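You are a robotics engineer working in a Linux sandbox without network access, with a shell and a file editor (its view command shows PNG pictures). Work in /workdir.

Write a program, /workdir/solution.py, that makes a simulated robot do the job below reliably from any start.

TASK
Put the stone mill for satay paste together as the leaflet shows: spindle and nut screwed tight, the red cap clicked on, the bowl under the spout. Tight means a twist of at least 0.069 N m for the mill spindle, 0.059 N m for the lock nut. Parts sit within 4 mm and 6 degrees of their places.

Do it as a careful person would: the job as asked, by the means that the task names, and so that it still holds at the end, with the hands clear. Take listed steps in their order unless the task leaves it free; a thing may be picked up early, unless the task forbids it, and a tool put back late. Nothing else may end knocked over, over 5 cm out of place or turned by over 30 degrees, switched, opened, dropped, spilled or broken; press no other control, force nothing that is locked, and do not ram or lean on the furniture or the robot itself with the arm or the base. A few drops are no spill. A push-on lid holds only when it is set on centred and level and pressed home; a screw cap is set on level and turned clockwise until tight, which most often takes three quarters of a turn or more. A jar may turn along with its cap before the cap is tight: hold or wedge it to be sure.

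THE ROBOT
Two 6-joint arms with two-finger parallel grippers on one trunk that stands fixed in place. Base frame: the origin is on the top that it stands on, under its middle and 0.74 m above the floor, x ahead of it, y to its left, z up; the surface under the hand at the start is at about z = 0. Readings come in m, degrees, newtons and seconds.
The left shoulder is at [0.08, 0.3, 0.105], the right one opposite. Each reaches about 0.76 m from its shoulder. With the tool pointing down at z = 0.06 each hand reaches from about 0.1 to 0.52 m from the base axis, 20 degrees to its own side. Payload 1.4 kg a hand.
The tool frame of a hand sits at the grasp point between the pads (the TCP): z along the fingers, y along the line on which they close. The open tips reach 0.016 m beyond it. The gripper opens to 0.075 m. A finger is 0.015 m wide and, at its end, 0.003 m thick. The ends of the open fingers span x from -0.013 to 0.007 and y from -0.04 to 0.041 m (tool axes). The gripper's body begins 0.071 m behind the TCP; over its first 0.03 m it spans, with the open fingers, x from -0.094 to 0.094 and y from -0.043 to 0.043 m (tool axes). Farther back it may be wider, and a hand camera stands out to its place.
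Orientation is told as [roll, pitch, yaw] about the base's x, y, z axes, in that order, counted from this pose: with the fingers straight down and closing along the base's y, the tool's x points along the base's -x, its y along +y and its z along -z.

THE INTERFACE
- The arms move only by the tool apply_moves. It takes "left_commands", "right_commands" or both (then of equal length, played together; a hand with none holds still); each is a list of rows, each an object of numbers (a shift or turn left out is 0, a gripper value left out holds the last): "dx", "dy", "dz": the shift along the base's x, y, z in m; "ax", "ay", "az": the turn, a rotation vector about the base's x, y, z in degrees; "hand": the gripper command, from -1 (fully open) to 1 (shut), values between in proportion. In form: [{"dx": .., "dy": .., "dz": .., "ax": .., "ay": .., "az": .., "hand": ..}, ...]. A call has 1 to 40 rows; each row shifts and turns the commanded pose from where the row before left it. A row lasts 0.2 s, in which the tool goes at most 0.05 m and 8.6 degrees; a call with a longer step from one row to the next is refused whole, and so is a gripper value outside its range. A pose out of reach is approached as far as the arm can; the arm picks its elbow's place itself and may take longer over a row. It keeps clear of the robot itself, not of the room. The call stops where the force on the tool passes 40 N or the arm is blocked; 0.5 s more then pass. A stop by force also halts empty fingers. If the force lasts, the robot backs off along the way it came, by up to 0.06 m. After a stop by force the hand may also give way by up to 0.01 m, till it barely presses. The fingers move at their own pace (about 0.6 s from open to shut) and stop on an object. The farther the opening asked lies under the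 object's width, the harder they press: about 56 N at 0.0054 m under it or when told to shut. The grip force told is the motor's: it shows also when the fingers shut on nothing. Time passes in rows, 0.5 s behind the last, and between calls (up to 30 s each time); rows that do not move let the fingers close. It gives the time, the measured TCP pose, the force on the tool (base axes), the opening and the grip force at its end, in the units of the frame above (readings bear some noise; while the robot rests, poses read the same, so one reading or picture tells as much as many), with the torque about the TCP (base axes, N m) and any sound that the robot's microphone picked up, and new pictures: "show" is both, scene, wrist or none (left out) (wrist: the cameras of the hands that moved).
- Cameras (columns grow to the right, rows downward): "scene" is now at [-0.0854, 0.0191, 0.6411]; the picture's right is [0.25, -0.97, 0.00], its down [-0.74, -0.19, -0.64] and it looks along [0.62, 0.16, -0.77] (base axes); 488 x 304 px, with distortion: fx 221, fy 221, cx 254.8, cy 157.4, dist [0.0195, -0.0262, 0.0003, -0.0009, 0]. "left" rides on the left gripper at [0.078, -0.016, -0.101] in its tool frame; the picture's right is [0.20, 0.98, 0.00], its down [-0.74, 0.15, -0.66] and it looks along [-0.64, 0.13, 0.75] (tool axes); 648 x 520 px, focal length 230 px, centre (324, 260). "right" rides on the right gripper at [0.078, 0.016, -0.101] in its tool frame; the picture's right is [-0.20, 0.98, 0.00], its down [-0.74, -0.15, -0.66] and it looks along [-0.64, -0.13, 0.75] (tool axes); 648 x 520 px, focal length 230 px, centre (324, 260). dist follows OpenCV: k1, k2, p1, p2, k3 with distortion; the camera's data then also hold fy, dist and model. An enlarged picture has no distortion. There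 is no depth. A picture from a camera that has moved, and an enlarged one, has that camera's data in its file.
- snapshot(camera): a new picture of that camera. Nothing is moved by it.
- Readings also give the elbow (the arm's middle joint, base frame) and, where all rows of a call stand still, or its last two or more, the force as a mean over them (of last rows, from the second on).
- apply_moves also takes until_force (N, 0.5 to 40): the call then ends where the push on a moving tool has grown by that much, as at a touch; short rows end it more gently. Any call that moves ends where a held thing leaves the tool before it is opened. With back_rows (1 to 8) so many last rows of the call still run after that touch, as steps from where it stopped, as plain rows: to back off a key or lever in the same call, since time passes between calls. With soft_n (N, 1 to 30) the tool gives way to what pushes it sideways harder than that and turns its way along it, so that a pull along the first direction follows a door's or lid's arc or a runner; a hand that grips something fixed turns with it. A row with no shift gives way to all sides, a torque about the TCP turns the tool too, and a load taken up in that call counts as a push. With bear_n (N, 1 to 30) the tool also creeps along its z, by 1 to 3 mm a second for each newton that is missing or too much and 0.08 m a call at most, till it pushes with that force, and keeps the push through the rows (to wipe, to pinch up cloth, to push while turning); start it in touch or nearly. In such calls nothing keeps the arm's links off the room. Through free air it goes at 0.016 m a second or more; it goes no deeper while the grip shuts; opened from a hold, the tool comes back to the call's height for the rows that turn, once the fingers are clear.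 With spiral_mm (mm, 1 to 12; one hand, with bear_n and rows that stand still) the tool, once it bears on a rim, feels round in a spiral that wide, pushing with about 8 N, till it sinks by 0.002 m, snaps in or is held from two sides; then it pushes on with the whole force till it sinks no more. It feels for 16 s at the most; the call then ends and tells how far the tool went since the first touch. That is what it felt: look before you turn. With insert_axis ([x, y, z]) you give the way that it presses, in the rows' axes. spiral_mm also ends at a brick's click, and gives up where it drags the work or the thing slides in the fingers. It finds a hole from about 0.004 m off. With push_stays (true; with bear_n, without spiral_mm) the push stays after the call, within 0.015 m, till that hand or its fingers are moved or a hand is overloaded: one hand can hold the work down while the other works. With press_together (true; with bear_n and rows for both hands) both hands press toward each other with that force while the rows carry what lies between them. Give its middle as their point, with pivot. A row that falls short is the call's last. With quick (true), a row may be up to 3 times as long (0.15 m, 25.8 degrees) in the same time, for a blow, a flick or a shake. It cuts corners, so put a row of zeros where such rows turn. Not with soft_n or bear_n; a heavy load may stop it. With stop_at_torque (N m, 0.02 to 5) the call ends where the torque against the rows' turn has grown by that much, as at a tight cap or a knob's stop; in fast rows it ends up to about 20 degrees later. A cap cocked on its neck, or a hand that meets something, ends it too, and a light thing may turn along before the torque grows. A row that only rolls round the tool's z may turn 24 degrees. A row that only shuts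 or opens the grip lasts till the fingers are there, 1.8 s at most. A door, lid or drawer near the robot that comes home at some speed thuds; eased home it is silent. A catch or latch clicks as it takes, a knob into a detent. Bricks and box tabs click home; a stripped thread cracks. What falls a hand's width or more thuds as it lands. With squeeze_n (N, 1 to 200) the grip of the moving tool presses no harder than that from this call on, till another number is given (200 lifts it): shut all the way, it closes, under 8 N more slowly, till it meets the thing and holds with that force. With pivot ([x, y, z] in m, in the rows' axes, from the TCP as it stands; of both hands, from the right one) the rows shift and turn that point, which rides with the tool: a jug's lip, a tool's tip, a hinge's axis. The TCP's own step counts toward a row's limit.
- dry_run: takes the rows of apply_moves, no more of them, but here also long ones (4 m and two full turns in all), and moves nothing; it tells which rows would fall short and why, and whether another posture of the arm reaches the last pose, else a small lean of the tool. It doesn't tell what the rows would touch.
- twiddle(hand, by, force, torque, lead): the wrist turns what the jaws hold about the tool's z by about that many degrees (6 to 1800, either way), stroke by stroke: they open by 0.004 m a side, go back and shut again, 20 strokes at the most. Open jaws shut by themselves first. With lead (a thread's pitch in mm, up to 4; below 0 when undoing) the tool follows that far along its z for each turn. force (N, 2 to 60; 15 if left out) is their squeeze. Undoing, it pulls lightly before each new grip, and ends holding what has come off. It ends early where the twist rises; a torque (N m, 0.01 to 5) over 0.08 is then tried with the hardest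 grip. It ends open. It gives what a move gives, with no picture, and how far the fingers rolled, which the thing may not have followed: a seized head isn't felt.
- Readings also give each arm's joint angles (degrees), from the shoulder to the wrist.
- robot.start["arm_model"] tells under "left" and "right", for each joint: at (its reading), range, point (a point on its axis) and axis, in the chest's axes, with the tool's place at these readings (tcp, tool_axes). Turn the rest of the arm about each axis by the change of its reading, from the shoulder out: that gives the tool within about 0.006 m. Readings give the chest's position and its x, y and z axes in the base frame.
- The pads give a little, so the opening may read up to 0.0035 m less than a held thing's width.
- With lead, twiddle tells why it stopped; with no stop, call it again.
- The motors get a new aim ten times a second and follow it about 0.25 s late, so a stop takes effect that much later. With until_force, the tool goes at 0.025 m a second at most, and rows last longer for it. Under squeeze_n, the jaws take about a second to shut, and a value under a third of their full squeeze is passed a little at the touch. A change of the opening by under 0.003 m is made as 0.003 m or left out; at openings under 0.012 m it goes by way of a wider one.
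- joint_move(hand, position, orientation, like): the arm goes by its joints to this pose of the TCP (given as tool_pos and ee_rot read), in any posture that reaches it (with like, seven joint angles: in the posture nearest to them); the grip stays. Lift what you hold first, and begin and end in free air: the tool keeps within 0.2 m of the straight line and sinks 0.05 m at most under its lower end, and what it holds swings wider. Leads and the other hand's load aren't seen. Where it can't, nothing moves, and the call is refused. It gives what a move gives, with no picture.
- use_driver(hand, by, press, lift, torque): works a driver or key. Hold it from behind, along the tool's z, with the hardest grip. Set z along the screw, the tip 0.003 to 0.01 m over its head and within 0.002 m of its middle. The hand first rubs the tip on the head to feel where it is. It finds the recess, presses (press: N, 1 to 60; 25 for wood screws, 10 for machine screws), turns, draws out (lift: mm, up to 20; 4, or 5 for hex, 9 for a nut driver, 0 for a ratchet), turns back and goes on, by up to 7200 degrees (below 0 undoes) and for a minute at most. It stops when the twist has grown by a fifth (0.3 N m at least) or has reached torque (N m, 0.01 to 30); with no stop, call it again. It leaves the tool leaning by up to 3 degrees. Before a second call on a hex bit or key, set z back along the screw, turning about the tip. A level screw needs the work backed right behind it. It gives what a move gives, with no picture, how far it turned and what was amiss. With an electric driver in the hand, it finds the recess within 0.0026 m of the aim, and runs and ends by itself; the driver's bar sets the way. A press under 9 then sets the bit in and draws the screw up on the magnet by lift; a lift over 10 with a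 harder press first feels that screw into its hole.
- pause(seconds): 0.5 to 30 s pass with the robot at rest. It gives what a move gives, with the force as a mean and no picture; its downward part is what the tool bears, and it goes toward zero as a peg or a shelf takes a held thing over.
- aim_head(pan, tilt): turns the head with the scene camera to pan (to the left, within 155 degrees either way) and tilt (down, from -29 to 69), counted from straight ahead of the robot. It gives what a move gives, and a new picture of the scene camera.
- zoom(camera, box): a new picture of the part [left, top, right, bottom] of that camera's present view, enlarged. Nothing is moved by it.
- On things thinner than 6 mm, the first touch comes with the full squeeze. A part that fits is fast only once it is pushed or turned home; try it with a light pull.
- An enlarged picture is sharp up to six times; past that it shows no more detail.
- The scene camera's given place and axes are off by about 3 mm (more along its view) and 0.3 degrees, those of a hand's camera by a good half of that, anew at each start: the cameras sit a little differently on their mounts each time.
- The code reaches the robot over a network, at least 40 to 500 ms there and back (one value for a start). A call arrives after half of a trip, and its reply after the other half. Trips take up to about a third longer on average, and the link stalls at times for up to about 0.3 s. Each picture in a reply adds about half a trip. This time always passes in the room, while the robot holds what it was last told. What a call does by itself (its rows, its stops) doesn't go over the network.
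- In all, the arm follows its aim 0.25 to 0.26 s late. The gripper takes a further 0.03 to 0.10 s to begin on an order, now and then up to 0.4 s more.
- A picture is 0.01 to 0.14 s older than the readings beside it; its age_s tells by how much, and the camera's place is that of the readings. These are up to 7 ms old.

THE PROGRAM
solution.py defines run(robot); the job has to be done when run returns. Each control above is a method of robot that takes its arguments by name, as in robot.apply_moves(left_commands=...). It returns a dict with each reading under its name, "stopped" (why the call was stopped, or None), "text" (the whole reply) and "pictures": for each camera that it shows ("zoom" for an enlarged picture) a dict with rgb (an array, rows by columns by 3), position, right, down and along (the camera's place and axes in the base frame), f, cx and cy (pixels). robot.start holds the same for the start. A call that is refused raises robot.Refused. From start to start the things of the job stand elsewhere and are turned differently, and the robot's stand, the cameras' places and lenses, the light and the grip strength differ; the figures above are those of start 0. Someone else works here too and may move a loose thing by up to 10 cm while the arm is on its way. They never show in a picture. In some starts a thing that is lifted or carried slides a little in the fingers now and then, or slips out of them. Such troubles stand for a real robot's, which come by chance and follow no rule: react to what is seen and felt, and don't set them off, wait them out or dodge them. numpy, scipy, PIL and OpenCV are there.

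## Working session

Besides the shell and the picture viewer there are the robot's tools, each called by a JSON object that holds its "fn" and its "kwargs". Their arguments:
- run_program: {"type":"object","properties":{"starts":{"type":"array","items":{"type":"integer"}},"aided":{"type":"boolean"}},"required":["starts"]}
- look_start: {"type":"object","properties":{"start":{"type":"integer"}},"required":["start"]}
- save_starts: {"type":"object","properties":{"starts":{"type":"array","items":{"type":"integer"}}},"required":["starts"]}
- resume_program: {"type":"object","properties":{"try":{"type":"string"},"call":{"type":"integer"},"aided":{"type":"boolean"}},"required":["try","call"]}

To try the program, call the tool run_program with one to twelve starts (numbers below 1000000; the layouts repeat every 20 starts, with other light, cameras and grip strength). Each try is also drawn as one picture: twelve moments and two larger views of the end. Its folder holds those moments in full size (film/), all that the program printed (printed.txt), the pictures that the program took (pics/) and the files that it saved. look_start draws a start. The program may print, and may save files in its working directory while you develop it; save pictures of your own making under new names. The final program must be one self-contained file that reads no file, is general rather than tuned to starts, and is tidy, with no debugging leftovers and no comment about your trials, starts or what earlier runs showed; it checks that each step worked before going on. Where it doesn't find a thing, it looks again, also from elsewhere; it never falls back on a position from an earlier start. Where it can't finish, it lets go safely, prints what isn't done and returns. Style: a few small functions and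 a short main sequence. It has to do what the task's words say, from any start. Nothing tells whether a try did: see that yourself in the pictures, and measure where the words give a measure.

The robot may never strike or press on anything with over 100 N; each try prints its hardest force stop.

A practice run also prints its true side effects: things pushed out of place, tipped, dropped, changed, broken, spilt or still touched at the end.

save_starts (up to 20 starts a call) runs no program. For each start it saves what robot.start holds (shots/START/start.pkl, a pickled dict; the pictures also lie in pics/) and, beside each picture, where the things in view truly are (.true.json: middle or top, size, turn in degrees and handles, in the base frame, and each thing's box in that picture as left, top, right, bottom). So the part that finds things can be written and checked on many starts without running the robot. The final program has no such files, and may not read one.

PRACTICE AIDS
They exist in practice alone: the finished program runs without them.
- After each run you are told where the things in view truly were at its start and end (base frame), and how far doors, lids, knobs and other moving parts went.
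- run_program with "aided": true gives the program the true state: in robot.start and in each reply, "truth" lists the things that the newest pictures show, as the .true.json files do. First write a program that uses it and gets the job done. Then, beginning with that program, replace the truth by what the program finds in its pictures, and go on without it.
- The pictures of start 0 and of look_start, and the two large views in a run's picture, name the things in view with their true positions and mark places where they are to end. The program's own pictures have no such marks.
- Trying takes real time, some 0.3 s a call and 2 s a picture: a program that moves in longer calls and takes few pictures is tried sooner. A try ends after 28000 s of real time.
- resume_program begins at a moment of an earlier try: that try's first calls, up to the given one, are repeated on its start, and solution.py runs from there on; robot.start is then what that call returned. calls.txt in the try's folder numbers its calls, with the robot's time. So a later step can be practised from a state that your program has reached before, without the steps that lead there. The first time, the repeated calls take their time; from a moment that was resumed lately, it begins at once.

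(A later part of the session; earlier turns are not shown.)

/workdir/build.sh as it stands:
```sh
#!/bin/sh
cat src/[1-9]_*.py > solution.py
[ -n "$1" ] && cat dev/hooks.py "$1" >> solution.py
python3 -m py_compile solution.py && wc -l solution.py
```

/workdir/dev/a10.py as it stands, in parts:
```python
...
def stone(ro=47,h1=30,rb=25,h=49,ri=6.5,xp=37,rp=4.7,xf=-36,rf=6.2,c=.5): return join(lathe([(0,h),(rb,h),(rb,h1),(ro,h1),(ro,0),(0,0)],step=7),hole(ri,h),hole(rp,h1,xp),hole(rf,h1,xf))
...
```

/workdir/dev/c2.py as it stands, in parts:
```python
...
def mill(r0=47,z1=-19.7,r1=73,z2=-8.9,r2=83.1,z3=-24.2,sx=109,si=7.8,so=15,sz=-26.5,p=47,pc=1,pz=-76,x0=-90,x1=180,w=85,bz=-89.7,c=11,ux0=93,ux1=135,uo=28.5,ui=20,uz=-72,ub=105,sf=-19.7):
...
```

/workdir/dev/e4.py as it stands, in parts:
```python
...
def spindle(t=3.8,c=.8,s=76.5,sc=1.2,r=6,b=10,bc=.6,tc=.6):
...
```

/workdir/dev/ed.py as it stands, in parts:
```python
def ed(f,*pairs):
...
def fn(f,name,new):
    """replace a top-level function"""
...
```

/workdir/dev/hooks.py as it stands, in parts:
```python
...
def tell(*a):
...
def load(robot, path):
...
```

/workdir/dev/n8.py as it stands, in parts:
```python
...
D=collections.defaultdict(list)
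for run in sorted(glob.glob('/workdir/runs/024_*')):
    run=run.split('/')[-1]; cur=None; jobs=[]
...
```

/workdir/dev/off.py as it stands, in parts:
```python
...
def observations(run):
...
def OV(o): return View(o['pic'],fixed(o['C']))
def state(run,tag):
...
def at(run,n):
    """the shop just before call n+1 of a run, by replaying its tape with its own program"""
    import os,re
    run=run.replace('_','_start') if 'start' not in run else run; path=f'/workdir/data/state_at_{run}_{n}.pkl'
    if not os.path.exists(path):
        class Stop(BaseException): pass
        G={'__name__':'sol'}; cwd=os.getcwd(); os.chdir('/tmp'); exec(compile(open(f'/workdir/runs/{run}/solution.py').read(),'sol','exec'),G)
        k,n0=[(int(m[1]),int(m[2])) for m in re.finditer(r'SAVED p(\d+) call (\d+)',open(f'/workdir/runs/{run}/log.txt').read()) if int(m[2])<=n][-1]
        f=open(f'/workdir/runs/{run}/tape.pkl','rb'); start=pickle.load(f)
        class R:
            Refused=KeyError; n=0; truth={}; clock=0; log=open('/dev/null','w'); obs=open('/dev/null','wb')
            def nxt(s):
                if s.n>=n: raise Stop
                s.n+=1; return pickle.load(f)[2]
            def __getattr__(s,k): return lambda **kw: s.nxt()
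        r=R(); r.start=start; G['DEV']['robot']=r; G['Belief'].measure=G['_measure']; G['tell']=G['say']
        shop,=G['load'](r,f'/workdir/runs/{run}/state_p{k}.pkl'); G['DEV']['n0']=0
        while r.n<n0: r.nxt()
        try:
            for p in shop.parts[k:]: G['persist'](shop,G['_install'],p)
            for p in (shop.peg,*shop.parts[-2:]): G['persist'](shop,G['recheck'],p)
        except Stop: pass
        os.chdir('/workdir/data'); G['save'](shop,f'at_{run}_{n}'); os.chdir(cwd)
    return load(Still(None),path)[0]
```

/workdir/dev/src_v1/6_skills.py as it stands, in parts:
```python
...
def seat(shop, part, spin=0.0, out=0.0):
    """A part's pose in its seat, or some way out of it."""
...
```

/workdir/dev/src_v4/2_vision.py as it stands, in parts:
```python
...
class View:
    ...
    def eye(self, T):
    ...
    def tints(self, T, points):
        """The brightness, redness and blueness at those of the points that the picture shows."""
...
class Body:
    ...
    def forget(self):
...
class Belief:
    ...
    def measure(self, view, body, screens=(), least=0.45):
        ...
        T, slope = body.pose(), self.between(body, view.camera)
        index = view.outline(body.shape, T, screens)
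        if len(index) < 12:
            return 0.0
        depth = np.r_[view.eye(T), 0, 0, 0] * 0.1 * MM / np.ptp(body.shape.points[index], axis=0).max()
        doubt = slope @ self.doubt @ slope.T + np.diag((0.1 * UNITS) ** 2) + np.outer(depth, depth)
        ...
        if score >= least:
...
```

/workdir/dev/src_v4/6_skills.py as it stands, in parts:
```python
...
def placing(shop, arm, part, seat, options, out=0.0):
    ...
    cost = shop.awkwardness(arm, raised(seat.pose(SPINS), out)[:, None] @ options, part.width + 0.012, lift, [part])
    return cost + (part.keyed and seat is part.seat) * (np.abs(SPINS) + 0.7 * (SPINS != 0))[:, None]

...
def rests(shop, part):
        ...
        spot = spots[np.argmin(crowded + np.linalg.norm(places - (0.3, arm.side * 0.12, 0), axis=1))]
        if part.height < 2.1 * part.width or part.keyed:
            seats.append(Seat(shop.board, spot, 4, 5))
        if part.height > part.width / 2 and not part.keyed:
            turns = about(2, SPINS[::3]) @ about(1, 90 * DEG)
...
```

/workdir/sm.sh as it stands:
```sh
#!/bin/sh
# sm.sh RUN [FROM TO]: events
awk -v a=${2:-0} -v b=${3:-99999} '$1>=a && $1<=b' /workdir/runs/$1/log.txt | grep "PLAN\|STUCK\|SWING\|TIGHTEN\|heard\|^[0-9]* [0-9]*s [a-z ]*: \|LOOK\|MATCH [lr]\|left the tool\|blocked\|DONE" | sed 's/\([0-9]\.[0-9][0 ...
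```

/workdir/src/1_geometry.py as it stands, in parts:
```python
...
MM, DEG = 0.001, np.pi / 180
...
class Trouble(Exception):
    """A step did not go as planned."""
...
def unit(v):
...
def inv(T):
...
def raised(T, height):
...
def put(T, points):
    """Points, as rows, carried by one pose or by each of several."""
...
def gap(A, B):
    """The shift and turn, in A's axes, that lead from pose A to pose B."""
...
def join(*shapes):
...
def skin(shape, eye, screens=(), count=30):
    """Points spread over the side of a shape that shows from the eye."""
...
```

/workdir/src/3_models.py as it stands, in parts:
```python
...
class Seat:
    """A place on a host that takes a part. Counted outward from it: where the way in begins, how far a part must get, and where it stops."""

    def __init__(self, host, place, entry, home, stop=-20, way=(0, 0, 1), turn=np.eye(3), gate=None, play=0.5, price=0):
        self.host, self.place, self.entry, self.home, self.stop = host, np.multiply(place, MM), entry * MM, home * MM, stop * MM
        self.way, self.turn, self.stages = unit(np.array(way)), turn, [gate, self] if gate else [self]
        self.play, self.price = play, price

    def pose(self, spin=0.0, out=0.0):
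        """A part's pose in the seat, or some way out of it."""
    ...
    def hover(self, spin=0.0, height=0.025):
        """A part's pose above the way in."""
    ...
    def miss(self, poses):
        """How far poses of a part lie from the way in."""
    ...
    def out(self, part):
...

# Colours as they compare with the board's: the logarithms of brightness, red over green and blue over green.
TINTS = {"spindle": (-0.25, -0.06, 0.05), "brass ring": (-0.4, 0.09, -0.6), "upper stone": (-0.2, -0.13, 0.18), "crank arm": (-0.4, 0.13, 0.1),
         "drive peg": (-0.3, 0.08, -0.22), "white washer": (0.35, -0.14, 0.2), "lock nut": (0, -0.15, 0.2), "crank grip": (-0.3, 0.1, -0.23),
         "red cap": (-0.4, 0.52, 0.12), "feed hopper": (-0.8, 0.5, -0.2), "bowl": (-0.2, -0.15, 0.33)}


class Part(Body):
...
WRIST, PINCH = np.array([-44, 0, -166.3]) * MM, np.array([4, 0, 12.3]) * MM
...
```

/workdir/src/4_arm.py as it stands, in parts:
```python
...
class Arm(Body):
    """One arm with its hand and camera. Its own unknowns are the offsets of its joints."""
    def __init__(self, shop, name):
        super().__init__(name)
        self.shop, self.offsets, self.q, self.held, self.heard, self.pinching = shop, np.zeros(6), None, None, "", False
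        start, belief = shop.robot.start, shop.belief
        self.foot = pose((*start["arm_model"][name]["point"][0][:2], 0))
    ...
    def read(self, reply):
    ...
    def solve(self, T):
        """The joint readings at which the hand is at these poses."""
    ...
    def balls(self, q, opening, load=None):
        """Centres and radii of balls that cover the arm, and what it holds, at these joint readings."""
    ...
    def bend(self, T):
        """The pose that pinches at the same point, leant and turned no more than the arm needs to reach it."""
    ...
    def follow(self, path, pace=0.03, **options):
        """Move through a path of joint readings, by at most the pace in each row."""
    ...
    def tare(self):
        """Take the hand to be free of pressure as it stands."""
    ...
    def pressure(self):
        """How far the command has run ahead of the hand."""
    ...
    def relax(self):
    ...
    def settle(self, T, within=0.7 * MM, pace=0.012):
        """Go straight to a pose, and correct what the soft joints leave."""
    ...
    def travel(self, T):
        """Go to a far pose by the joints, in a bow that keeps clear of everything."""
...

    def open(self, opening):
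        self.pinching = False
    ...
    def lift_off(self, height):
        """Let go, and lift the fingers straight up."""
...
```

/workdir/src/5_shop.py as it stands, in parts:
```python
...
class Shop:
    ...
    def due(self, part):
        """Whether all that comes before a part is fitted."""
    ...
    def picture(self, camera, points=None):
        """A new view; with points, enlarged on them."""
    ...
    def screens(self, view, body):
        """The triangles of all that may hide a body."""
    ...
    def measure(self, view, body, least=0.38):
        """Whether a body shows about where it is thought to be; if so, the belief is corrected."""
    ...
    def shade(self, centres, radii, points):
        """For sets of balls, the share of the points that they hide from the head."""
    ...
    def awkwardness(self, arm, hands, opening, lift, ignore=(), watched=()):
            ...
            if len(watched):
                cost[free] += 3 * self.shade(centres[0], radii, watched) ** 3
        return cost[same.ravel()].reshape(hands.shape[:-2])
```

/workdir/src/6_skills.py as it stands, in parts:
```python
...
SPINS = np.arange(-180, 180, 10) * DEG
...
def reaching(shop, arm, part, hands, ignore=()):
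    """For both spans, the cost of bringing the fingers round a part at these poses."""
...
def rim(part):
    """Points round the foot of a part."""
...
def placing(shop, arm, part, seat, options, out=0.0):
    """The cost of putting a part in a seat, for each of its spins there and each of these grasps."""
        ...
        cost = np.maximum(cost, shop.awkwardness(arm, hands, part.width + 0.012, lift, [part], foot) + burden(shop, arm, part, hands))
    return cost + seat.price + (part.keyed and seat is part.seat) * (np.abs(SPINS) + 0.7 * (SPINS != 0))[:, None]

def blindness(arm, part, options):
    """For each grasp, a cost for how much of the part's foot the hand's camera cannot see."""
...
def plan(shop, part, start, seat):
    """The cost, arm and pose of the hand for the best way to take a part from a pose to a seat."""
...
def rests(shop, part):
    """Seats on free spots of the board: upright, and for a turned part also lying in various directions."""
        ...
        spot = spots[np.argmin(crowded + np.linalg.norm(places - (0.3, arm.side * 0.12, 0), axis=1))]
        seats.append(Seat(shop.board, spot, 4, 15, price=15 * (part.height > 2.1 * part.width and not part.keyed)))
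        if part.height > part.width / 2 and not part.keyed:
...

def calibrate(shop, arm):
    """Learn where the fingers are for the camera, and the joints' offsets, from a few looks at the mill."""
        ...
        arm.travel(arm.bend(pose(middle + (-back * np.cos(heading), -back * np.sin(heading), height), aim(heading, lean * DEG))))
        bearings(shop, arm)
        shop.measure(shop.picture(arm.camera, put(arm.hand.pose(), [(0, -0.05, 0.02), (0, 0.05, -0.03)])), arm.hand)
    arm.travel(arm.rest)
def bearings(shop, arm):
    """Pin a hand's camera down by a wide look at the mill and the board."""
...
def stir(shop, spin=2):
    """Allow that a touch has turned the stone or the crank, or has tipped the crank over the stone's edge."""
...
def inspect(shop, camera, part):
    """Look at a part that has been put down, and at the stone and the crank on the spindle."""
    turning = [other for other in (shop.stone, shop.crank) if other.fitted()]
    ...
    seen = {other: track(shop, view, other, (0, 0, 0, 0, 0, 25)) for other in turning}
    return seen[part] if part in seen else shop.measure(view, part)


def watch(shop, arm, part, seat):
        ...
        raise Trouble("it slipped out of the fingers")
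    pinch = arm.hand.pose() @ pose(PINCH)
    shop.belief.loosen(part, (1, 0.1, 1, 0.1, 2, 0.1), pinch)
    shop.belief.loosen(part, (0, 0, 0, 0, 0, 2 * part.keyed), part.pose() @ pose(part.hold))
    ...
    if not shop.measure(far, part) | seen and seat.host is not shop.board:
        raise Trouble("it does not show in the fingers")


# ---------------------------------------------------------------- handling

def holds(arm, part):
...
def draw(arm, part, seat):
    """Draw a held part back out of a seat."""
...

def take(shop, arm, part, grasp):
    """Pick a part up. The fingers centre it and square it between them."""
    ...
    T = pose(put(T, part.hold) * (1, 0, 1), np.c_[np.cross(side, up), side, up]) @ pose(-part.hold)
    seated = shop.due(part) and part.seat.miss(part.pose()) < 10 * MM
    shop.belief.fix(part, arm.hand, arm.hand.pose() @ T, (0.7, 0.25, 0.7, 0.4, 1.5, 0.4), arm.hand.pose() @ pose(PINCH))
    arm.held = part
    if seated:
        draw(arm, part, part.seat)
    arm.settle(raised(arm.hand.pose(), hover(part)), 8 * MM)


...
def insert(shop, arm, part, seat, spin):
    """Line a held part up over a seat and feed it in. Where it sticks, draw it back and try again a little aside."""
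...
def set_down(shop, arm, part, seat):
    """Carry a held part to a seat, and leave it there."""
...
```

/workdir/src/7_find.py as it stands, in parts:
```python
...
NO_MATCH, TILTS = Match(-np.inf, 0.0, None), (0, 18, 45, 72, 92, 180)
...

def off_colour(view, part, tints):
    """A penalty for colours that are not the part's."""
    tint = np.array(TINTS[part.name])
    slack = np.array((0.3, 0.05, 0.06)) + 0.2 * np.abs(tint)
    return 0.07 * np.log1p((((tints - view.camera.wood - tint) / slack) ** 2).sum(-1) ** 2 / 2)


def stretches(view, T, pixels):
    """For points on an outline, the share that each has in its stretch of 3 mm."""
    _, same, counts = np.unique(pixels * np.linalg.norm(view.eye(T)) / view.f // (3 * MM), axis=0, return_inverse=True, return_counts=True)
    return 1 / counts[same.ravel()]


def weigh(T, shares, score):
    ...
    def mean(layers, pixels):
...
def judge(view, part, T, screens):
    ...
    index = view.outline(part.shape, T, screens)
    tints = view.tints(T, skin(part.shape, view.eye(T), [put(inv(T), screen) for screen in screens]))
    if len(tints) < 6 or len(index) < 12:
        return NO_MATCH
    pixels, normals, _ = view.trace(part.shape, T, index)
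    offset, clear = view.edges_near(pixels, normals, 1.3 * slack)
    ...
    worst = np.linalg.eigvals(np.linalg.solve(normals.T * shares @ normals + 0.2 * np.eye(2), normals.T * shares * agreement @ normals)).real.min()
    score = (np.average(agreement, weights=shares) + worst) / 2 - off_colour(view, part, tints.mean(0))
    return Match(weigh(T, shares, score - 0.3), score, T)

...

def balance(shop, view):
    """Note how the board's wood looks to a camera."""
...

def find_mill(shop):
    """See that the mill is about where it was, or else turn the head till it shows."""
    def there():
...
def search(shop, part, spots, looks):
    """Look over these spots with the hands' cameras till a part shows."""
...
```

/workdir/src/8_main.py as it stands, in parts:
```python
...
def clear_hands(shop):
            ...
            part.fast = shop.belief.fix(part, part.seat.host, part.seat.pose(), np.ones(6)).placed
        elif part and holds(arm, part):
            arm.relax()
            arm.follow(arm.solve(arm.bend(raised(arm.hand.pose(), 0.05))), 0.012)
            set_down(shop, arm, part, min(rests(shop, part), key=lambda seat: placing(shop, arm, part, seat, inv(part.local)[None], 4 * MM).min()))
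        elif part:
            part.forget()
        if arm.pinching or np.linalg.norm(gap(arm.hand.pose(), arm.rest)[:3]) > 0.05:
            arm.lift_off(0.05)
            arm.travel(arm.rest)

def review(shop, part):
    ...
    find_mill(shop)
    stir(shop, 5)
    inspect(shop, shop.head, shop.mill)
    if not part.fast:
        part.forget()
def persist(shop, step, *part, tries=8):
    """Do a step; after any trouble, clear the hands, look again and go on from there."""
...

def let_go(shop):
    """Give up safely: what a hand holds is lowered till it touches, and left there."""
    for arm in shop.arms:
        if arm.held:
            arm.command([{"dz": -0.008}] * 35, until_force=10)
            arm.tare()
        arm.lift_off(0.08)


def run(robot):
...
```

```bash
cd /workdir/dev; export OMP_NUM_THREADS=1 OPENBLAS_NUM_THREADS=1; cat > q2.py <<'E'
from off import *
import glob
for run in sorted(glob.glob('/workdir/runs/024_*'))[:8]:
    run=run.split('/')[-1]; O=observations(run); shop=state(run,'p1'); out=[]
    for name in ('spindle','bowl'):
      oo=[o for o in O if o['name']==name and o['cam']=='scene' and o['score']>.5]; p=[p for p in shop.parts if p.name==name][0]
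      for o in (oo[1:2]+oo[-1:] if name=='spindle' else oo[-1:]):
        if o['pic']['f']<500: continue
        v=OV(o); v.camera.wood=shop.head.wood; T=o['T']
        t=v.tints(T,skin(p.shape,v.eye(T),[put(inv(T),x) for x in o['screens']]))
        if len(t): out.append('%s %.2f %s %.2f n%d'%(name,o['score'],t.mean(0)-v.camera.wood,off_colour(v,p,t.mean(0)),len(t)))
    print(run[-2:],*out,sep=' | ')
E
python3 q2.py; cd ..; python3 dev/pics.py 3 024_62:16r 024_62:60r 024_62:130 024_30:120 024_30:140 024_30:160
```

```text
30 | spindle 0.69 [-0.35 -0.05  0.07] 0.00 n28 | spindle 0.61 [-0.35 -0.11  0.24] 0.24 n3 | bowl 0.63 [-0.39 -0.09  0.37] 0.03 n23
31 | spindle 0.67 [-0.3  -0.05  0.07] 0.00 n28 | spindle 0.59 [-0.25 -0.13  0.25] 0.27 n5 | bowl 0.63 [-0.37 -0.1   0.42] 0.03 n24
32 | spindle 0.74 [-0.23 -0.06  0.11] 0.01 n27 | spindle 0.80 [-0.2  -0.14  0.27] 0.30 n1 | bowl 0.67 [-0.33 -0.1   0.4 ] 0.02 n24
34 | spindle 0.57 [-0.3  -0.05  0.08] 0.00 n28 | spindle 0.53 [-0.82 -0.03  0.22] 0.26 n2 | bowl 0.56 [-0.4 -0.1  0.4] 0.03 n21
36 | spindle 0.75 [-0.28 -0.05  0.05] 0.00 n28 | spindle 0.65 [-0.53  0.1   0.09] 0.24 n2 | bowl 0.65 [-0.32 -0.1   0.43] 0.04 n22
39 | spindle 0.67 [-0.26 -0.04  0.06] 0.00 n27
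62 | spindle 0.64 [-0.32 -0.07  0.09] 0.00 n28 | spindle 0.57 [-0.28  0.03  0.16] 0.17 n2 | bowl 0.62 [-0.41 -0.09  0.38] 0.03 n20
64 | spindle 0.72 [-0.2  -0.05  0.07] 0.00 n28 | spindle 0.78 [ 0.06 -0.14  0.27] 0.30 n5 | bowl 0.67 [-0.28 -0.1   0.41] 0.03 n22
```

View /tmp/a.png

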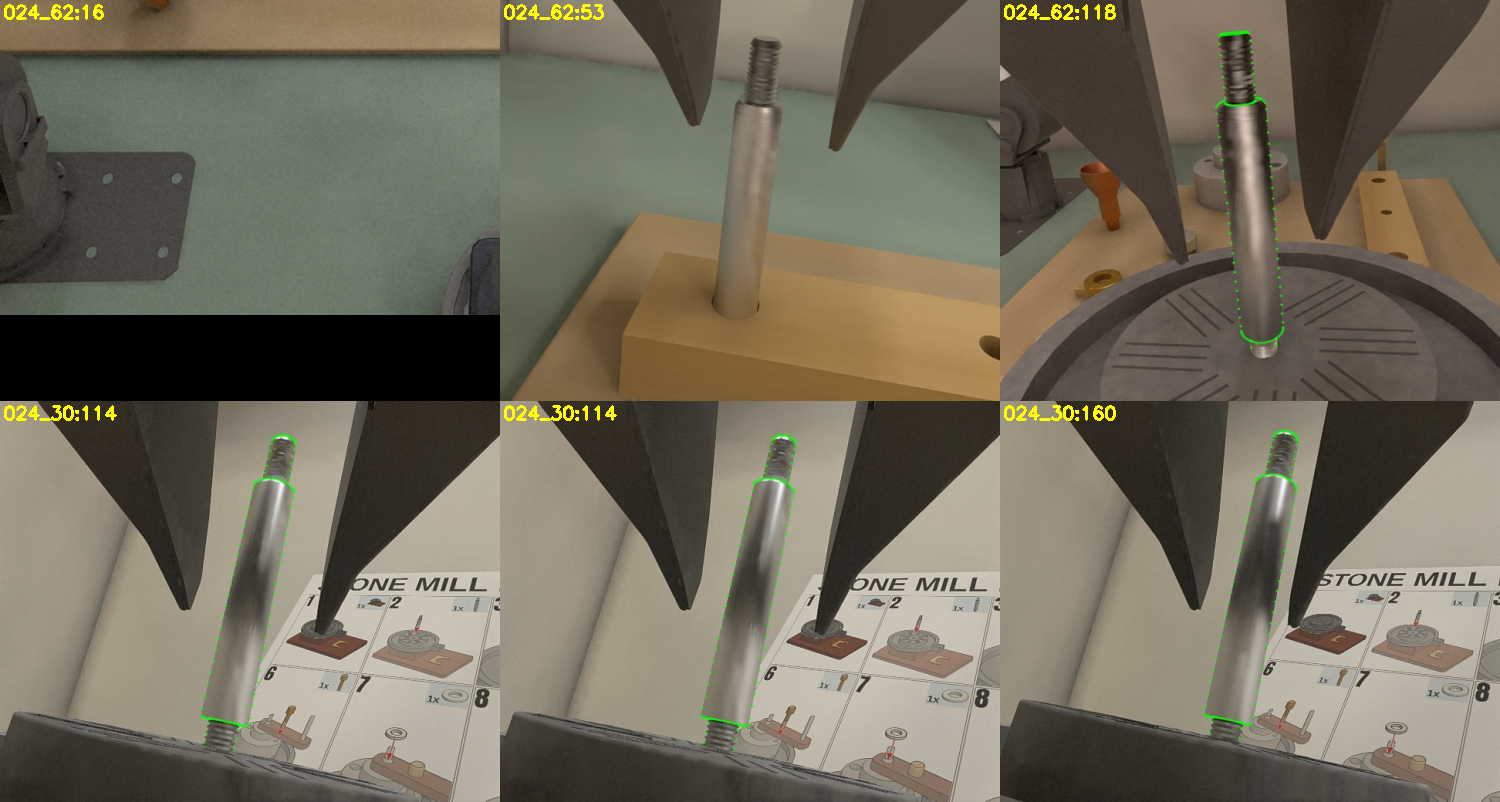

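```bash
cd /workdir && ./sm.sh 024_start77 330 900; ./sm.sh 024_start39 300 900; cat dev/n7.py | head -30
```

```text
375 LOOK crank arm right 9 9 0.77 61;376 MATCH right crank arm 0.77 62;380 PLAN crank arm right cost 1.5 lean 60 ;395 crank arm: it does not show in the fingers;397 crank arm: it lies badly in the fingers;399 crank arm: it lies badly in the fingers;401 crank arm: it lies badly in the fingers;403 crank arm: it lies badly in the fingers;407 heard: thud;
303 LOOK upper stone left 9 9 0.81 87;304 MATCH left upper stone 0.87 100;308 PLAN upper stone left cost 1.0 lean 37 ;375 LOOK crank arm right 10 10 0.79 77;376 MATCH right crank arm 0.76 73;380 PLAN crank arm right cost 2.6 lean 45 ;397 crank arm: it lies badly in the fingers;399 crank arm: it lies badly in the fingers;401 crank arm: it lies badly in the fingers;403 crank arm: it lies badly in the fingers;405 crank arm: it lies badly in the fingers;
import sys,re,collections,glob
D=collections.defaultdict(list)
for run in sorted(glob.glob('/workdir/runs/'+sys.argv[1])):
    cur=None
    for l in open(run+'/log.txt'):
        m=re.search(r'PLAN ([a-z ]+) (left|right) cost (\S+) lean (\S+) .*(seat|REST)',l)
        if m: cur=dict(name=m[1],arm=m[2][0],lean=m[4],seen=[],stuck=0,run=run[-2:],fed=False); D[m[1]].append(cur)
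        if not cur: continue
        if ' feed ' in l and 'hopper' not in l: cur['fed']=True
        m=re.search(r'see scene f\d+ %s (\S+)'%cur['name'],l)
        if m and not cur['fed']: cur['seen'].append(float(m[1])>.38)
        if 'STUCK '+cur['name'] in l: cur['stuck']+=1
        if 'LOOK' in l or 'SAVED' in l: cur=None
for k,v in D.items():
    print(k)
    for lab,f in (('  seen  ',lambda c: c['seen'] and c['seen'][-1]),('  unseen',lambda c: c['seen'] and not c['seen'][-1])): print(lab,' '.join('%s%s:%d'%(c['arm'],c['lean'],c['stuck']) for c in v if f(c)))
```

```bash
cd /workdir && cat > dev/q3.py <<'E'
import sys,re,glob,numpy as np
for run in sorted(sum((glob.glob('/workdir/runs/'+a) for a in sys.argv[1:]),[])):
    cur=None; out=[]
    def fin():
        if cur and cur['big']>5: out.append('%s@%s rot%.0f %s'%(cur['name'],cur['n'],cur['big'],' '.join(cur['ev']) or 'ok'))
    for l in open(run+'/log.txt'):
        m=re.search(r'PLAN ([a-z ]+) (left|right)',l)
        if m: fin(); cur=dict(name=m[1],big=0,ev=[],held=False,s=np.zeros(3),n=l.split()[0]); continue
        if not cur: continue
        if 'squeeze_n' in l: cur['held']=True
        m=re.search(r'see \w+ f\d+ %s (\S+) \[(.*)\]'%cur['name'],l)
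        if m and cur['held']: cur['s']+=np.array(m[2].split(),float)[3:]; cur['big']=max(cur['big'],np.linalg.norm(cur['s']))
        if 'STUCK' in l: cur['ev'].append('S')
        m=re.search(r's [a-z ]+: (.*)',l)
        if m and ' mv ' not in l: cur['ev'].append('!'+m[1][:22]); fin(); cur=None
        elif 'LOOK' in l or 'SAVED' in l or 'SWING' in l or 'TIGHTEN' in l: fin(); cur=None
    print(run[-11:],*out,sep='; ')
E
python3 dev/q3.py '023_*' '024_*'
```

```text
023_start40; crank arm@445 rot6 ok
023_start42; crank arm@395 rot7 ok
023_start44; crank arm@410 rot6 ok; drive peg@556 rot5 ok
023_start45
023_start46; spindle@46 rot6 ok; crank arm@400 rot7 ok; red cap@904 rot5 ok
023_start47; crank arm@369 rot6 ok
023_start48; crank arm@437 rot6 ok
023_start53; crank arm@395 rot7 ok
023_start55; crank arm@379 rot6 ok
023_start57; crank arm@636 rot10 S
024_start30; crank arm@390 rot8 ok; bowl@1075 rot9 !it does not sit in its
024_start31; crank arm@394 rot10 ok; bowl@1037 rot12 !it does not sit in its
024_start32; crank arm@429 rot8 ok; white washer@573 rot5 ok; red cap@906 rot6 S S S S S
024_start34; upper stone@353 rot6 ok; crank arm@452 rot7 ok; bowl@1324 rot11 S
024_start36; crank arm@410 rot6 ok; bowl@1213 rot11 !it does not sit in its
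024_start39
024_start62; crank arm@400 rot7 ok; red cap@945 rot8 S S S S S S S S !it does not go in; bowl@1371 rot9 !it does not sit in its
024_start64; crank arm@426 rot8 ok; drive peg@526 rot5 ok
024_start65; crank arm@412 rot6 ok
024_start73; crank arm@524 rot6 ok; bowl@1166 rot11 !it does not sit in its
024_start75; crank arm@476 rot7 ok; bowl@1142 rot8 !it does not sit in its
024_start77
```

```bash
cd /workdir && python3 - <<'E'
import sys; sys.path.insert(0,'dev')
from ed import *
ed('src/3_models.py','''# Colours as they compare with the board's: the logarithms of brightness, red over green and blue over green.
TINTS = {"spindle": (-0.25, -0.06, 0.05), "brass ring": (-0.4, 0.09, -0.6), "upper stone": (-0.2, -0.13, 0.18), "crank arm": (-0.4, 0.13, 0.1),
         "drive peg": (-0.3, 0.08, -0.22), "white washer": (0.35, -0.14, 0.2), "lock nut": (0, -0.15, 0.2), "crank grip": (-0.3, 0.1, -0.23),
         "red cap": (-0.4, 0.52, 0.12), "feed hopper": (-0.8, 0.5, -0.2), "bowl": (-0.2, -0.15, 0.33)}
''','''# Colours as they compare with the board's: the logarithms of brightness, red over green and blue over green.
# The spindle mirrors what it stands on, wood or stone.
TINTS = {"spindle": [(-0.25, -0.06, 0.06), (-0.25, -0.13, 0.24)], "brass ring": (-0.4, 0.09, -0.6), "upper stone": (-0.2, -0.13, 0.18),
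         "crank arm": (-0.4, 0.13, 0.1), "drive peg": (-0.3, 0.08, -0.22), "white washer": (0.35, -0.14, 0.2), "lock nut": (0, -0.15, 0.2),
         "crank grip": (-0.3, 0.1, -0.23), "red cap": (-0.4, 0.52, 0.12), "feed hopper": (-0.8, 0.5, -0.2), "bowl": (-0.25, -0.13, 0.35)}
''')
fn('src/7_find.py','off_colour','')
ed('src/7_find.py','''    tints = view.tints(T, skin(part.shape, view.eye(T), [put(inv(T), screen) for screen in screens]))
    if len(tints) < 6 or len(index) < 12:
        return NO_MATCH
''','''    if len(index) < 12:
        return NO_MATCH
''','off_colour(view, part, tints.mean(0))\n    return Match','stain(view, part, T, screens)\n    return Match')
s=open('src/7_find.py').read(); a=s.index('def balance('); b=s.index('def find_mill('); bal=s[a:b]; open('src/7_find.py','w').write(s[:a]+s[b:])
ed('src/6_skills.py','def calibrate(',bal+'''def off_colour(view, part, tints):
    """A penalty for colours that are not the part's."""
    misses = [(((tints - view.camera.wood - tint) / ((0.3, 0.05, 0.06) + 0.2 * np.abs(tint))) ** 2).sum(-1) for tint in np.atleast_2d(TINTS[part.name])]
    return 0.07 * np.log1p(np.min(misses, 0) ** 2 / 2)


def stain(view, part, T, screens):
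    """The penalty for the colour that a view shows where a part would be."""
    tints = view.tints(T, skin(part.shape, view.eye(T), [put(inv(T), screen) for screen in screens]))
    return off_colour(view, part, tints.mean(0)) if len(tints) > 5 else 1.0


def calibrate(''',
'''        bearings(shop, arm)
        shop.measure(shop.picture(arm.camera, put(arm.hand''','''        balance(shop, bearings(shop, arm))
        shop.measure(shop.picture(arm.camera, put(arm.hand''',
'''    """Look at a part that has been put down, and at the stone and the crank on the spindle."""''',
'''    """Look at the stone and the crank on the spindle, and tell whether a part shows where it was put, in its own colours."""''',
'''    return seen[part] if part in seen else shop.measure(view, part)
''','''    return seen[part] if part in seen else shop.measure(view, part, 0.48 + stain(view, part, part.pose(), shop.screens(view, part)))
''',
'''    pinch = arm.hand.pose() @ pose(PINCH)
''','''    pinch, grasp = arm.hand.pose() @ pose(PINCH), part.local
''',
'''        raise Trouble("it does not show in the fingers")
''','''        raise Trouble("it does not show in the fingers")
    if np.linalg.norm(gap(grasp, part.local)[3:]) > 20 * DEG:
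        raise Trouble("it has turned in the fingers")
''',
'''def take(''','''def lift(shop, arm, part):
    """Lift a held part clear, by way of its seat's way in if it is there."""
    if shop.due(part) and part.seat.miss(part.pose()) < 10 * MM:
        draw(arm, part, part.seat)
    arm.follow(arm.solve(arm.bend(raised(arm.hand.pose(), hover(part)))), 0.012)


def take(''',
'''    seated = shop.due(part) and part.seat.miss(part.pose()) < 10 * MM
''','',
'''    arm.held = part
    if seated:
        draw(arm, part, part.seat)
    arm.settle(raised(arm.hand.pose(), hover(part)), 8 * MM)
''','''    arm.held, arm.source = part, arm.hand.pose()
    lift(shop, arm, part)


def put_back(shop, arm, part):
    """Return a held part to where it was taken from, by feel."""
    arm.relax()
    lift(shop, arm, part)
    arm.travel(arm.bend(raised(arm.source, 0.09)))
    arm.settle(arm.bend(raised(arm.source, hover(part))), 3 * MM)
    arm.lower(arm.source)
''')
ed('src/4_arm.py','''    def open(self''','''    def lower(self, T):
        """Go straight down toward a pose, till something bears the hand."""
        self.tare()
        for _ in range(60):
            height = max(0, self.hand.pose()[2, 3] - T[2, 3] - 6 * MM)
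            if self.follow(self.solve(raised(T, height)), 3 * MM)["stopped"] or not height or self.pressure()[2] < -12 * MM:
                break

    def open(self''',
'''self.q, self.held, self.heard, self.pinching = shop, np.zeros(6), None, None, "", False
''','''self.q = shop, np.zeros(6), None
        self.held, self.source, self.heard, self.pinching = None, None, "", False
''')
ed('src/8_main.py','''        elif part and holds(arm, part):
            arm.relax()
            arm.follow(arm.solve(arm.bend(raised(arm.hand.pose(), 0.05))), 0.012)
            set_down(shop, arm, part, min(rests(shop, part), key=lambda seat: placing(shop, arm, part, seat, inv(part.local)[None], 4 * MM).min()))
        elif part:
            part.forget()
''','''        elif part:
            if holds(arm, part):
                put_back(shop, arm, part)
            part.forget()
''','''    stir(shop, 5)
    inspect(shop, shop.head, shop.mill)
''','''    stir(shop, 5)
    inspect(shop, shop.head, shop.spindle)
''')
fn('src/8_main.py','let_go','''
def let_go(shop):
    """Give up safely: what a hand holds is put back or, failing that, lowered till it touches."""
    if not persist(shop, clear_hands, tries=2):
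        for arm in shop.arms:
            if arm.held:
                arm.lower(raised(arm.hand.pose(), -0.3))
            arm.lift_off(0.08)
''')
ed('src/6_skills.py',"Seat(shop.board, spot, 4, 15, price=15 * (part.height > 2.1 * part.width and not part.keyed))","Seat(shop.board, spot, 4, 15)", "cost + seat.price + (","cost + (")
ed('src/3_models.py',"play=0.5, price=0)","play=0.5)","        self.play, self.price = play, price\n","","self.way, self.turn, self.stages = unit(np.array(way)), turn, [gate, self] if gate else [self]","self.way, self.turn, self.play, self.stages = np.array(way, float), turn, play, [gate, self] if gate else [self]")
E
grep -n "price\|inspect(" src/*
```

```text
src/6_skills.py:190:def inspect(shop, camera, part):
src/6_skills.py:354:    seen = inspect(shop, arm.camera, part)
src/6_skills.py:356:    if not inspect(shop, shop.head, part) | seen:
src/8_main.py:36:    if part.fitted() and not inspect(shop, shop.head, part):
src/8_main.py:60:    inspect(shop, shop.head, shop.spindle)
```

```bash
cd /workdir && python3 - <<'E'
import sys; sys.path.insert(0,'dev')
from ed import *
fn('src/6_skills.py','lift','''
def unseat(shop, arm, part):
    if shop.due(part) and part.seat.miss(part.pose()) < 10 * MM:
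        draw(arm, part, part.seat)
''')
ed('src/6_skills.py','''arm.hand.pose()
    lift(shop, arm, part)
''','''arm.hand.pose()
    unseat(shop, arm, part)
    arm.settle(raised(arm.hand.pose(), hover(part)), 8 * MM)
''','''    lift(shop, arm, part)
    arm.travel(arm.bend(raised(arm.source, 0.09)))
    arm.settle(arm.bend(raised(arm.source, hover(part))), 3 * MM)
''','''    unseat(shop, arm, part)
    arm.follow(arm.solve(arm.bend(raised(arm.hand.pose(), 0.03))), 0.012)
    arm.travel(arm.bend(raised(arm.source, hover(part) + 0.03)))
    arm.follow(arm.solve(raised(arm.source, hover(part))), 0.012)
''',
'''    return seen[part] if part in seen else shop.measure(view, part, 0.48 + stain(view, part, part.pose(), shop.screens(view, part)))
''','''    if part in seen or part is shop.mill:
        return seen.get(part)
    return shop.measure(view, part, 0.48 + stain(view, part, part.pose(), shop.screens(view, part)))
''',
'''        seats.append(Seat(shop.board, spot, 4, 15))
''','''        if part.height < 2.1 * part.width or part.keyed:
            seats.append(Seat(shop.board, spot, 4, 15))
''')
ed('src/8_main.py','inspect(shop, shop.head, shop.spindle)','inspect(shop, shop.head, shop.mill)')
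ed('src/5_shop.py','cost[free] += 3 * self.shade(centres[0], radii, watched) ** 3','cost[free] += 3 * ((self.shade(centres[0], radii, watched) - 0.4) / 0.35).clip(0, 1) ** 2')
E
./build.sh; cd dev; export OMP_NUM_THREADS=1 OPENBLAS_NUM_THREADS=1; cat > m8.py <<'E'
from off import *
import re
Arm.allows=lambda s,T: True
# replan from the exact states at the PLAN lines
for run in sys.argv[1:]:
    L=open(f'/workdir/runs/{run}/log.txt').read().split('\n'); out=[]
    for k in range(11):
        try: shop=state(run,'p%d'%k)
        except FileNotFoundError: break
        p=shop.parts[k]
        old=[l for l in L if 'PLAN '+p.name in l]
        if not old: continue
        n=int(old[0].split()[0]); f=[l for l in L if 'TRUTH '+p.name in l and int(l.split()[0])<=n][-1]
        c=np.array(re.search(r'belief \[(.*?)\]',f)[1].split(),float)*MM
        if not p.placed or p.pose()[2,2]<.97: continue
        p.local=pose(c-put(p.pose(),(.045*(p.name=='crank arm'),0,p.height/2)))@p.local
        m=re.search(r'(left|right) cost (\S+) lean (\S+)',old[0])
        c,a,h=plan(shop,p,p.pose(),p.seat)
        if not a: out.append(p.name.split()[-1]+' none'); continue
        g=inv(p.pose())@h; sp=SPINS[placing(shop,a,p,p.seat,g[None])[:,0].argmin()]
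        sh=shop.shade(*a.balls(a.solve(p.seat.pose(sp)@g),p.width+.012),put(p.seat.pose(),rim(p)))
        out.append('%s %s%s/%s>%s%.1f/%.0f s%.0f'%(p.name.split()[-1],m[1][0],m[2],m[3],a.name[0],c,np.arccos(-g[2,2])/DEG,sh*12))
    print(run[-2:],*out,sep='; ',flush=True)
E
(python3 m8.py 024_start{30,31,32,34,36,39} > /tmp/o1 & python3 m8.py 024_start{62,64,65,73,75,77} > /tmp/o2; wait); cat /tmp/o1 /tmp/o2
```

```text
1656 solution.py
30; spindle l0.0/30>l0.0/30 s0; ring r2.0/45>l2.9/38 s4; stone l1.6/38>l1.7/38 s0; arm l6.3/45>r9.4/45 s0; peg l1.1/53>l1.1/52 s0; washer l1.2/45>l2.5/38 s5; nut l1.1/45>r1.4/38 s4; grip r0.1/53>r0.1/45 s4; cap r1.7/38>r2.0/37 s4; hopper l0.1/52>l0.1/52 s0; bowl r0.7/45>r0.7/45 s0
31; spindle l0.0/30>l0.0/30 s0; ring r2.1/52>l3.0/38 s4; stone l1.2/38>l1.3/38 s0; arm r1.0/45>r2.0/45 s0; peg l1.1/53>l1.1/52 s0; washer l1.3/37>l2.6/30 s6; nut l1.3/45>r1.8/38 s5; grip r0.1/45>r0.1/45 s4; cap r1.8/45>r2.1/38 s3; hopper l0.3/37>l0.2/38 s0; bowl r0.9/45>r0.9/37 s3
32; spindle l0.0/45>l0.0/38 s0; ring l2.2/45>l3.0/37 s5; stone l2.6/38>l2.6/37 s0; arm r0.9/52>r1.0/52 s0; peg l1.2/52>l1.2/52 s0; washer l1.4/45>l2.5/38 s0; nut r1.4/45>r2.0/45 s5; grip r0.1/52>r0.1/45 s4; cap l1.6/53>r1.7/38 s5; hopper l0.1/38>l0.1/38 s0; bowl r0.6/53>r1.0/52 s4
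34; spindle l0.0/45>l0.0/45 s0; ring r2.1/52>r3.0/38 s4; stone l5.1/45>l5.2/45 s2; peg l1.3/52>l1.3/52 s0; washer l1.3/52>r2.7/38 s5; nut r1.2/45>r1.4/38 s4; grip r0.2/38>r0.2/38 s3; cap r1.9/30>r2.1/30 s4; hopper l0.1/45>l0.1/45 s0; bowl r0.9/53>r1.0/52 s5
36; spindle l0.0/30>l0.0/30 s0; ring r2.0/53>l3.0/38 s4; stone l3.4/38>l3.5/38 s0; arm r2.3/45>r2.3/45 s0; peg l1.4/53>l1.4/52 s0; washer l1.3/45>l2.4/38 s1; nut r1.2/45>l2.0/38 s4; grip r0.1/45>r0.1/45 s4; cap r1.9/37>r2.2/38 s3; hopper l0.1/37>l0.1/38 s0; bowl r0.8/53>r0.9/38 s3
39; spindle l0.0/22>l0.0/23 s0; ring l2.3/45>l3.1/38 s4; stone l1.0/37>l1.0/38 s3; arm r2.6/45>r11.0/38 s0
62; spindle l0.0/37>l0.0/30 s0; ring l2.3/45>r2.9/52 s6; stone l3.3/38>l3.4/38 s0; peg l1.1/52>l1.1/53 s0; washer l1.3/37>r2.5/30 s3; nut r1.3/37>l1.7/30 s5; grip r0.1/37>r0.1/38 s4; cap l1.8/53>r2.0/30 s4; hopper l0.9/22>l1.0/23 s0; bowl r0.8/45>r0.8/45 s0
64; spindle l0.0/30>l0.0/30 s0; ring r2.1/45>l3.0/38 s4; stone l3.8/38>l4.0/38 s0; arm r1.4/38>l4.0/60 s0; washer l1.2/45>l2.3/38 s2; nut r1.1/45>r1.5/38 s5; grip r0.1/45>r0.1/45 s4; hopper l0.1/37>l0.1/37 s0; bowl r0.5/52>r0.8/52 s4
65; spindle l0.0/53>l0.0/45 s0; ring r2.2/45>l3.1/38 s4; stone l1.1/38>l1.1/37 s0; arm l0.7/53>l0.8/53 s0; peg l1.1/52>l1.1/52 s0; washer l1.2/38>l2.3/30 s6; nut r1.5/37>r1.6/38 s4
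73; spindle l0.0/30>l0.0/30 s0; ring r2.0/53>l3.0/38 s4; stone l3.2/38>l3.3/45 s4; arm r2.5/45>r2.6/45 s0; peg l1.2/53>l1.2/52 s0; washer l1.3/45>l2.6/30 s6; nut l1.6/45>l2.0/38 s4; grip r0.1/45>r0.1/45 s3; cap r2.1/45>r2.6/38 s3; hopper l0.1/45>l0.1/45 s0; bowl r0.7/45>r0.7/45 s0
75; spindle l0.0/45>l0.0/45 s4; ring l2.2/45>l3.3/53 s6; stone l3.1/37>l3.2/38 s5; arm r0.1/38>r0.1/38 s0; peg r1.2/38>r1.2/38 s0; washer l1.2/38>l2.2/30 s6; cap r2.4/30>r2.5/30 s4; hopper l0.1/45>l0.1/45 s0; bowl r0.7/45>r0.7/37 s0
77; spindle l0.0/30>l0.0/30 s0; ring r2.1/45>l3.0/38 s4; stone l1.7/38>l1.8/38 s1
```

```bash
cd /workdir/dev; export OMP_NUM_THREADS=1 OPENBLAS_NUM_THREADS=1; cat > m10.py <<'E'
from off import *
Arm.allows=lambda s,T: True
for run,n in [a.split(':') for a in sys.argv[1:]]:
    shop=at(run,int(n)); p=shop.crank; print(run,p.pose()[:3,3],np.arctan2(*p.pose()[1::-1,0])/DEG, shop.mill.pose()[:3,3])
    def show(start,seat):
        c,a,h=plan(shop,p,start,seat)
        if not a: print('  none'); return
        g=inv(start)@h; pl=placing(shop,a,p,seat,g[None])[:,0]; sp=SPINS[pl.argmin()]
        print('  %s %.1f take %.1f blind %.1f place %.1f spin %.0f'%(a.name,c,reaching(shop,a,p,h[None]).min(),blindness(a,p,g[None])[0],pl.min(),sp/DEG),a.solve(h)/DEG,a.solve(seat.pose(sp)@g)/DEG); return sp
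    show(p.pose(),p.seat)
    for r in rests(shop,p):
        print(' rest',r.pose()[:3,3]); sp=show(p.pose(),r); show(r.pose(),p.seat)
        if sp is not None: show(r.pose(sp),p.seat)
E
grep "PLAN crank" ../runs/024_start{30,39}/log.txt; python3 m10.py 024_30:388 024_39:378; cd ..; python3 dev/pics.py 2 024_30:376 024_39:376 024_30:400 024_39:390
```

```text
../runs/024_start30/log.txt:390 814s PLAN crank arm left cost 6.3 lean 45 [ -63.14   30.35  144.25   23.07  -42.75 -115.3 ] seat
../runs/024_start30/log.txt:842 1668s PLAN crank grip right cost 0.1 lean 53 [ 7.1  71.74 77.16 82.48  1.54 -1.23] seat
../runs/024_start39/log.txt:380 619s PLAN crank arm right cost 2.6 lean 45 [-17.51  78.12  57.97   4.95  25.76  25.51] seat
024_30 [ 0.28 -0.27  0.01] -175.19632319714944 [0.42 0.02 0.1 ]
  right 9.5 take 5.8 blind 0.0 place 3.7 spin -70 [-51.14  88.06  49.81   5.93  27.78  36.2 ] [ 25.21  81.94  94.56  18.4   41.54 113.13]
 rest [0.31 0.28 0.01]
  right 5.9 take 3.0 blind 0.0 place 2.9 spin -50 [-38.38  99.83  52.13   6.03  19.82  44.46] [ 59.09  36.06 142.04  13.06  26.76 113.86]
  right 0.0 take 0.0 blind 0.0 place 0.0 spin 0 [ 66.36  55.49 110.93  57.12 -12.43  13.81] [ 29.15  85.31 102.5   34.47  13.51 -13.32]
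  left 0.6 take 0.4 blind 0.1 place 0.1 spin 0 [ 13.86 119.6   45.16  22.69 -52.93  79.84] [-52.25  71.2  115.59  41.2   24.32 -21.56]
 rest [0.31 0.28 0.01]
  right 5.9 take 3.0 blind 0.0 place 2.9 spin -50 [-38.38  99.83  52.13   6.03  19.82  44.46] [ 59.09  36.06 142.04  13.06  26.76 113.86]
  right 0.0 take 0.0 blind 0.0 place 0.0 spin 0 [ 66.36  55.49 110.93  57.12 -12.43  13.81] [ 29.15  85.31 102.5   34.47  13.51 -13.32]
  left 0.6 take 0.4 blind 0.1 place 0.1 spin 0 [ 13.86 119.6   45.16  22.69 -52.93  79.84] [-52.25  71.2  115.59  41.2   24.32 -21.56]
024_39 [ 0.17 -0.15 -0.  ] -100.1225413300651 [0.41 0.12 0.1 ]
  right 8.3 take 5.9 blind 0.0 place 2.3 spin -40 [-11.18  75.08  61.8    3.05  23.39  22.47] [ 29.28  64.4  118.28   9.68  46.16 105.92]
 rest [0.3  0.38 0.01]
  left 9.7 take 1.6 blind 8.0 place 0.1 spin -100 [ -65.64   40.4   128.43   25.44  -35.43 -107.83] [-3.06 80.32 66.63  8.08 26.6  41.98]
  left 0.1 take 0.1 blind 0.0 place 0.0 spin 0 [  9.9  129.    41.08  53.41 -20.53  23.6 ] [-42.35  83.81 104.69  37.06  15.66 -14.84]
  left 2.9 take 0.4 blind 0.0 place 2.5 spin -100 [ 49.83 111.32  57.75  13.38 -29.52  91.45] [-30.63  99.73  95.95  16.71  -4.64   9.54]
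 rest [0.3  0.38 0.01]
  left 9.7 take 1.6 blind 8.0 place 0.1 spin -100 [ -65.64   40.4   128.43   25.44  -35.43 -107.83] [-3.06 80.32 66.63  8.08 26.6  41.98]
  left 0.1 take 0.1 blind 0.0 place 0.0 spin 0 [  9.9  129.    41.08  53.41 -20.53  23.6 ] [-42.35  83.81 104.69  37.06  15.66 -14.84]
  left 2.9 take 0.4 blind 0.0 place 2.5 spin -100 [ 49.83 111.32  57.75  13.38 -29.52  91.45] [-30.63  99.73  95.95  16.71  -4.64   9.54]
```

View /tmp/a.png

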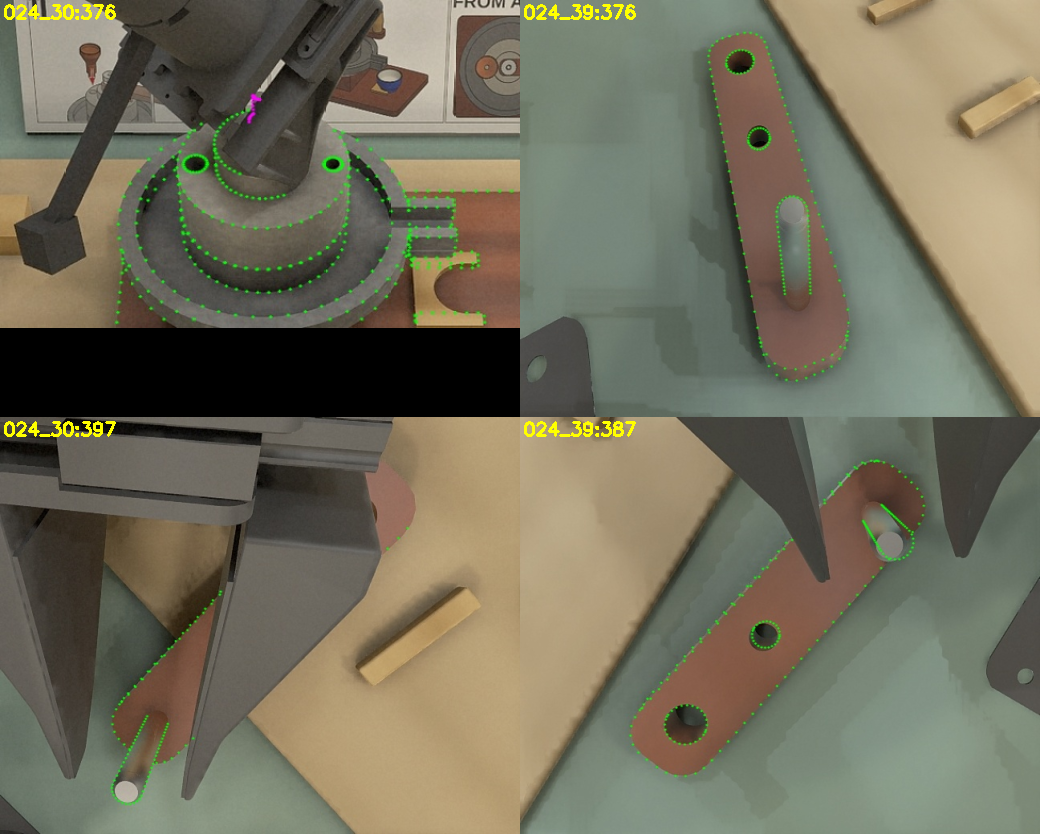

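```bash
cd /workdir && grep "SAVED p3" runs/024_start77/log.txt; cat > dev/t8.py <<'E'
_insert = insert
def insert(shop, arm, part, seat, spin):
    if not hasattr(part, 'injected'):
        part.injected = 1
        if part is shop.peg: _insert(shop, arm, part, seat, spin)
        raise Trouble('injected')
    _insert(shop, arm, part, seat, spin)
def trial(robot):
    shop, = load(robot, '/workdir/runs/024_start77/state_p3.pkl')
    for a in shop.arms: a.source = None; a.camera.wood = getattr(a.camera, 'wood', shop.head.wood)
    for p in shop.parts[3:6]:
        if not persist(shop, install, p, tries=5): return tell('GAVE UP', p.name)
    tell('DONE', robot.clock, robot.n)
E
./build.sh dev/t8.py
```

```text
373 721s SAVED p3 call 373
1744 solution.py
```

{"fn": "resume_program", "kwargs": {"try": "024_start77", "call": 373, "aided": true}}

```text
start 77: the program ran to its end; ended at 1550 s after 529 calls; force stops 0; side effects: none; picture: runs/029_start77/film.png
truly, at the start (base frame, m): brass bearing ring middle [0.274, 0.185, 0.019], turned -90.0 degrees; upper millstone middle [0.353, 0.334, 0.034], turned 47.0 degrees; crank arm middle [0.244, -0.205, 0.046], turned 60.0 degrees; drive peg middle [0.45, 0.183, 0.036], turned -160.0 degrees; white washer middle [0.274, 0.12, 0.018], turned -90.0 degrees; crank grip middle [0.562, -0.024, 0.025], turned -79.0 degrees; feed hopper middle [0.374, 0.192, 0.039], turned 89.0 degrees; small blue bowl middle [0.51, -0.274, 0.025], turned 144.0 degrees; mill spindle middle [0.474, 0.345, 0.055], turned -90.0 degrees; lock nut middle [0.322, 0.208, 0.016], turned 119.0 degrees; grip cap middle [0.209, -0.062, 0.016], turned 62.0 degrees; stone mill base middle [0.414, -0.02, 0.054], turned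 -90.0 degrees; stone mill board middle [0.374, -0.015, 0.014], turned -90.0 degrees; stone mill leaflet middle [0.669, -0.015, 0.133], turned -90.0 degrees
truly, at the end (base frame, m): upper millstone middle [0.414, 0.025, 0.124], turned -87.0 degrees; crank arm middle [0.413, -0.023, 0.18], turned -90.0 degrees; drive peg middle [0.414, -0.012, 0.146], turned 123.0 degrees; white washer middle [0.413, 0.025, 0.165], turned -99.0 degrees; crank grip middle [0.562, -0.024, 0.025], turned -79.0 degrees; feed hopper middle [0.374, 0.192, 0.039], turned 89.0 degrees; small blue bowl middle [0.51, -0.274, 0.025], turned 144.0 degrees; mill spindle middle [0.413, 0.025, 0.135], turned -126.0 degrees; lock nut middle [0.322, 0.208, 0.016], turned 119.0 degrees; grip cap middle [0.209, -0.062, 0.016], turned 62.0 degrees
crank arm: injected
crank arm: it does not show in the fingers
drive peg: injected
white washer: injected
DONE 1549.5 529
```

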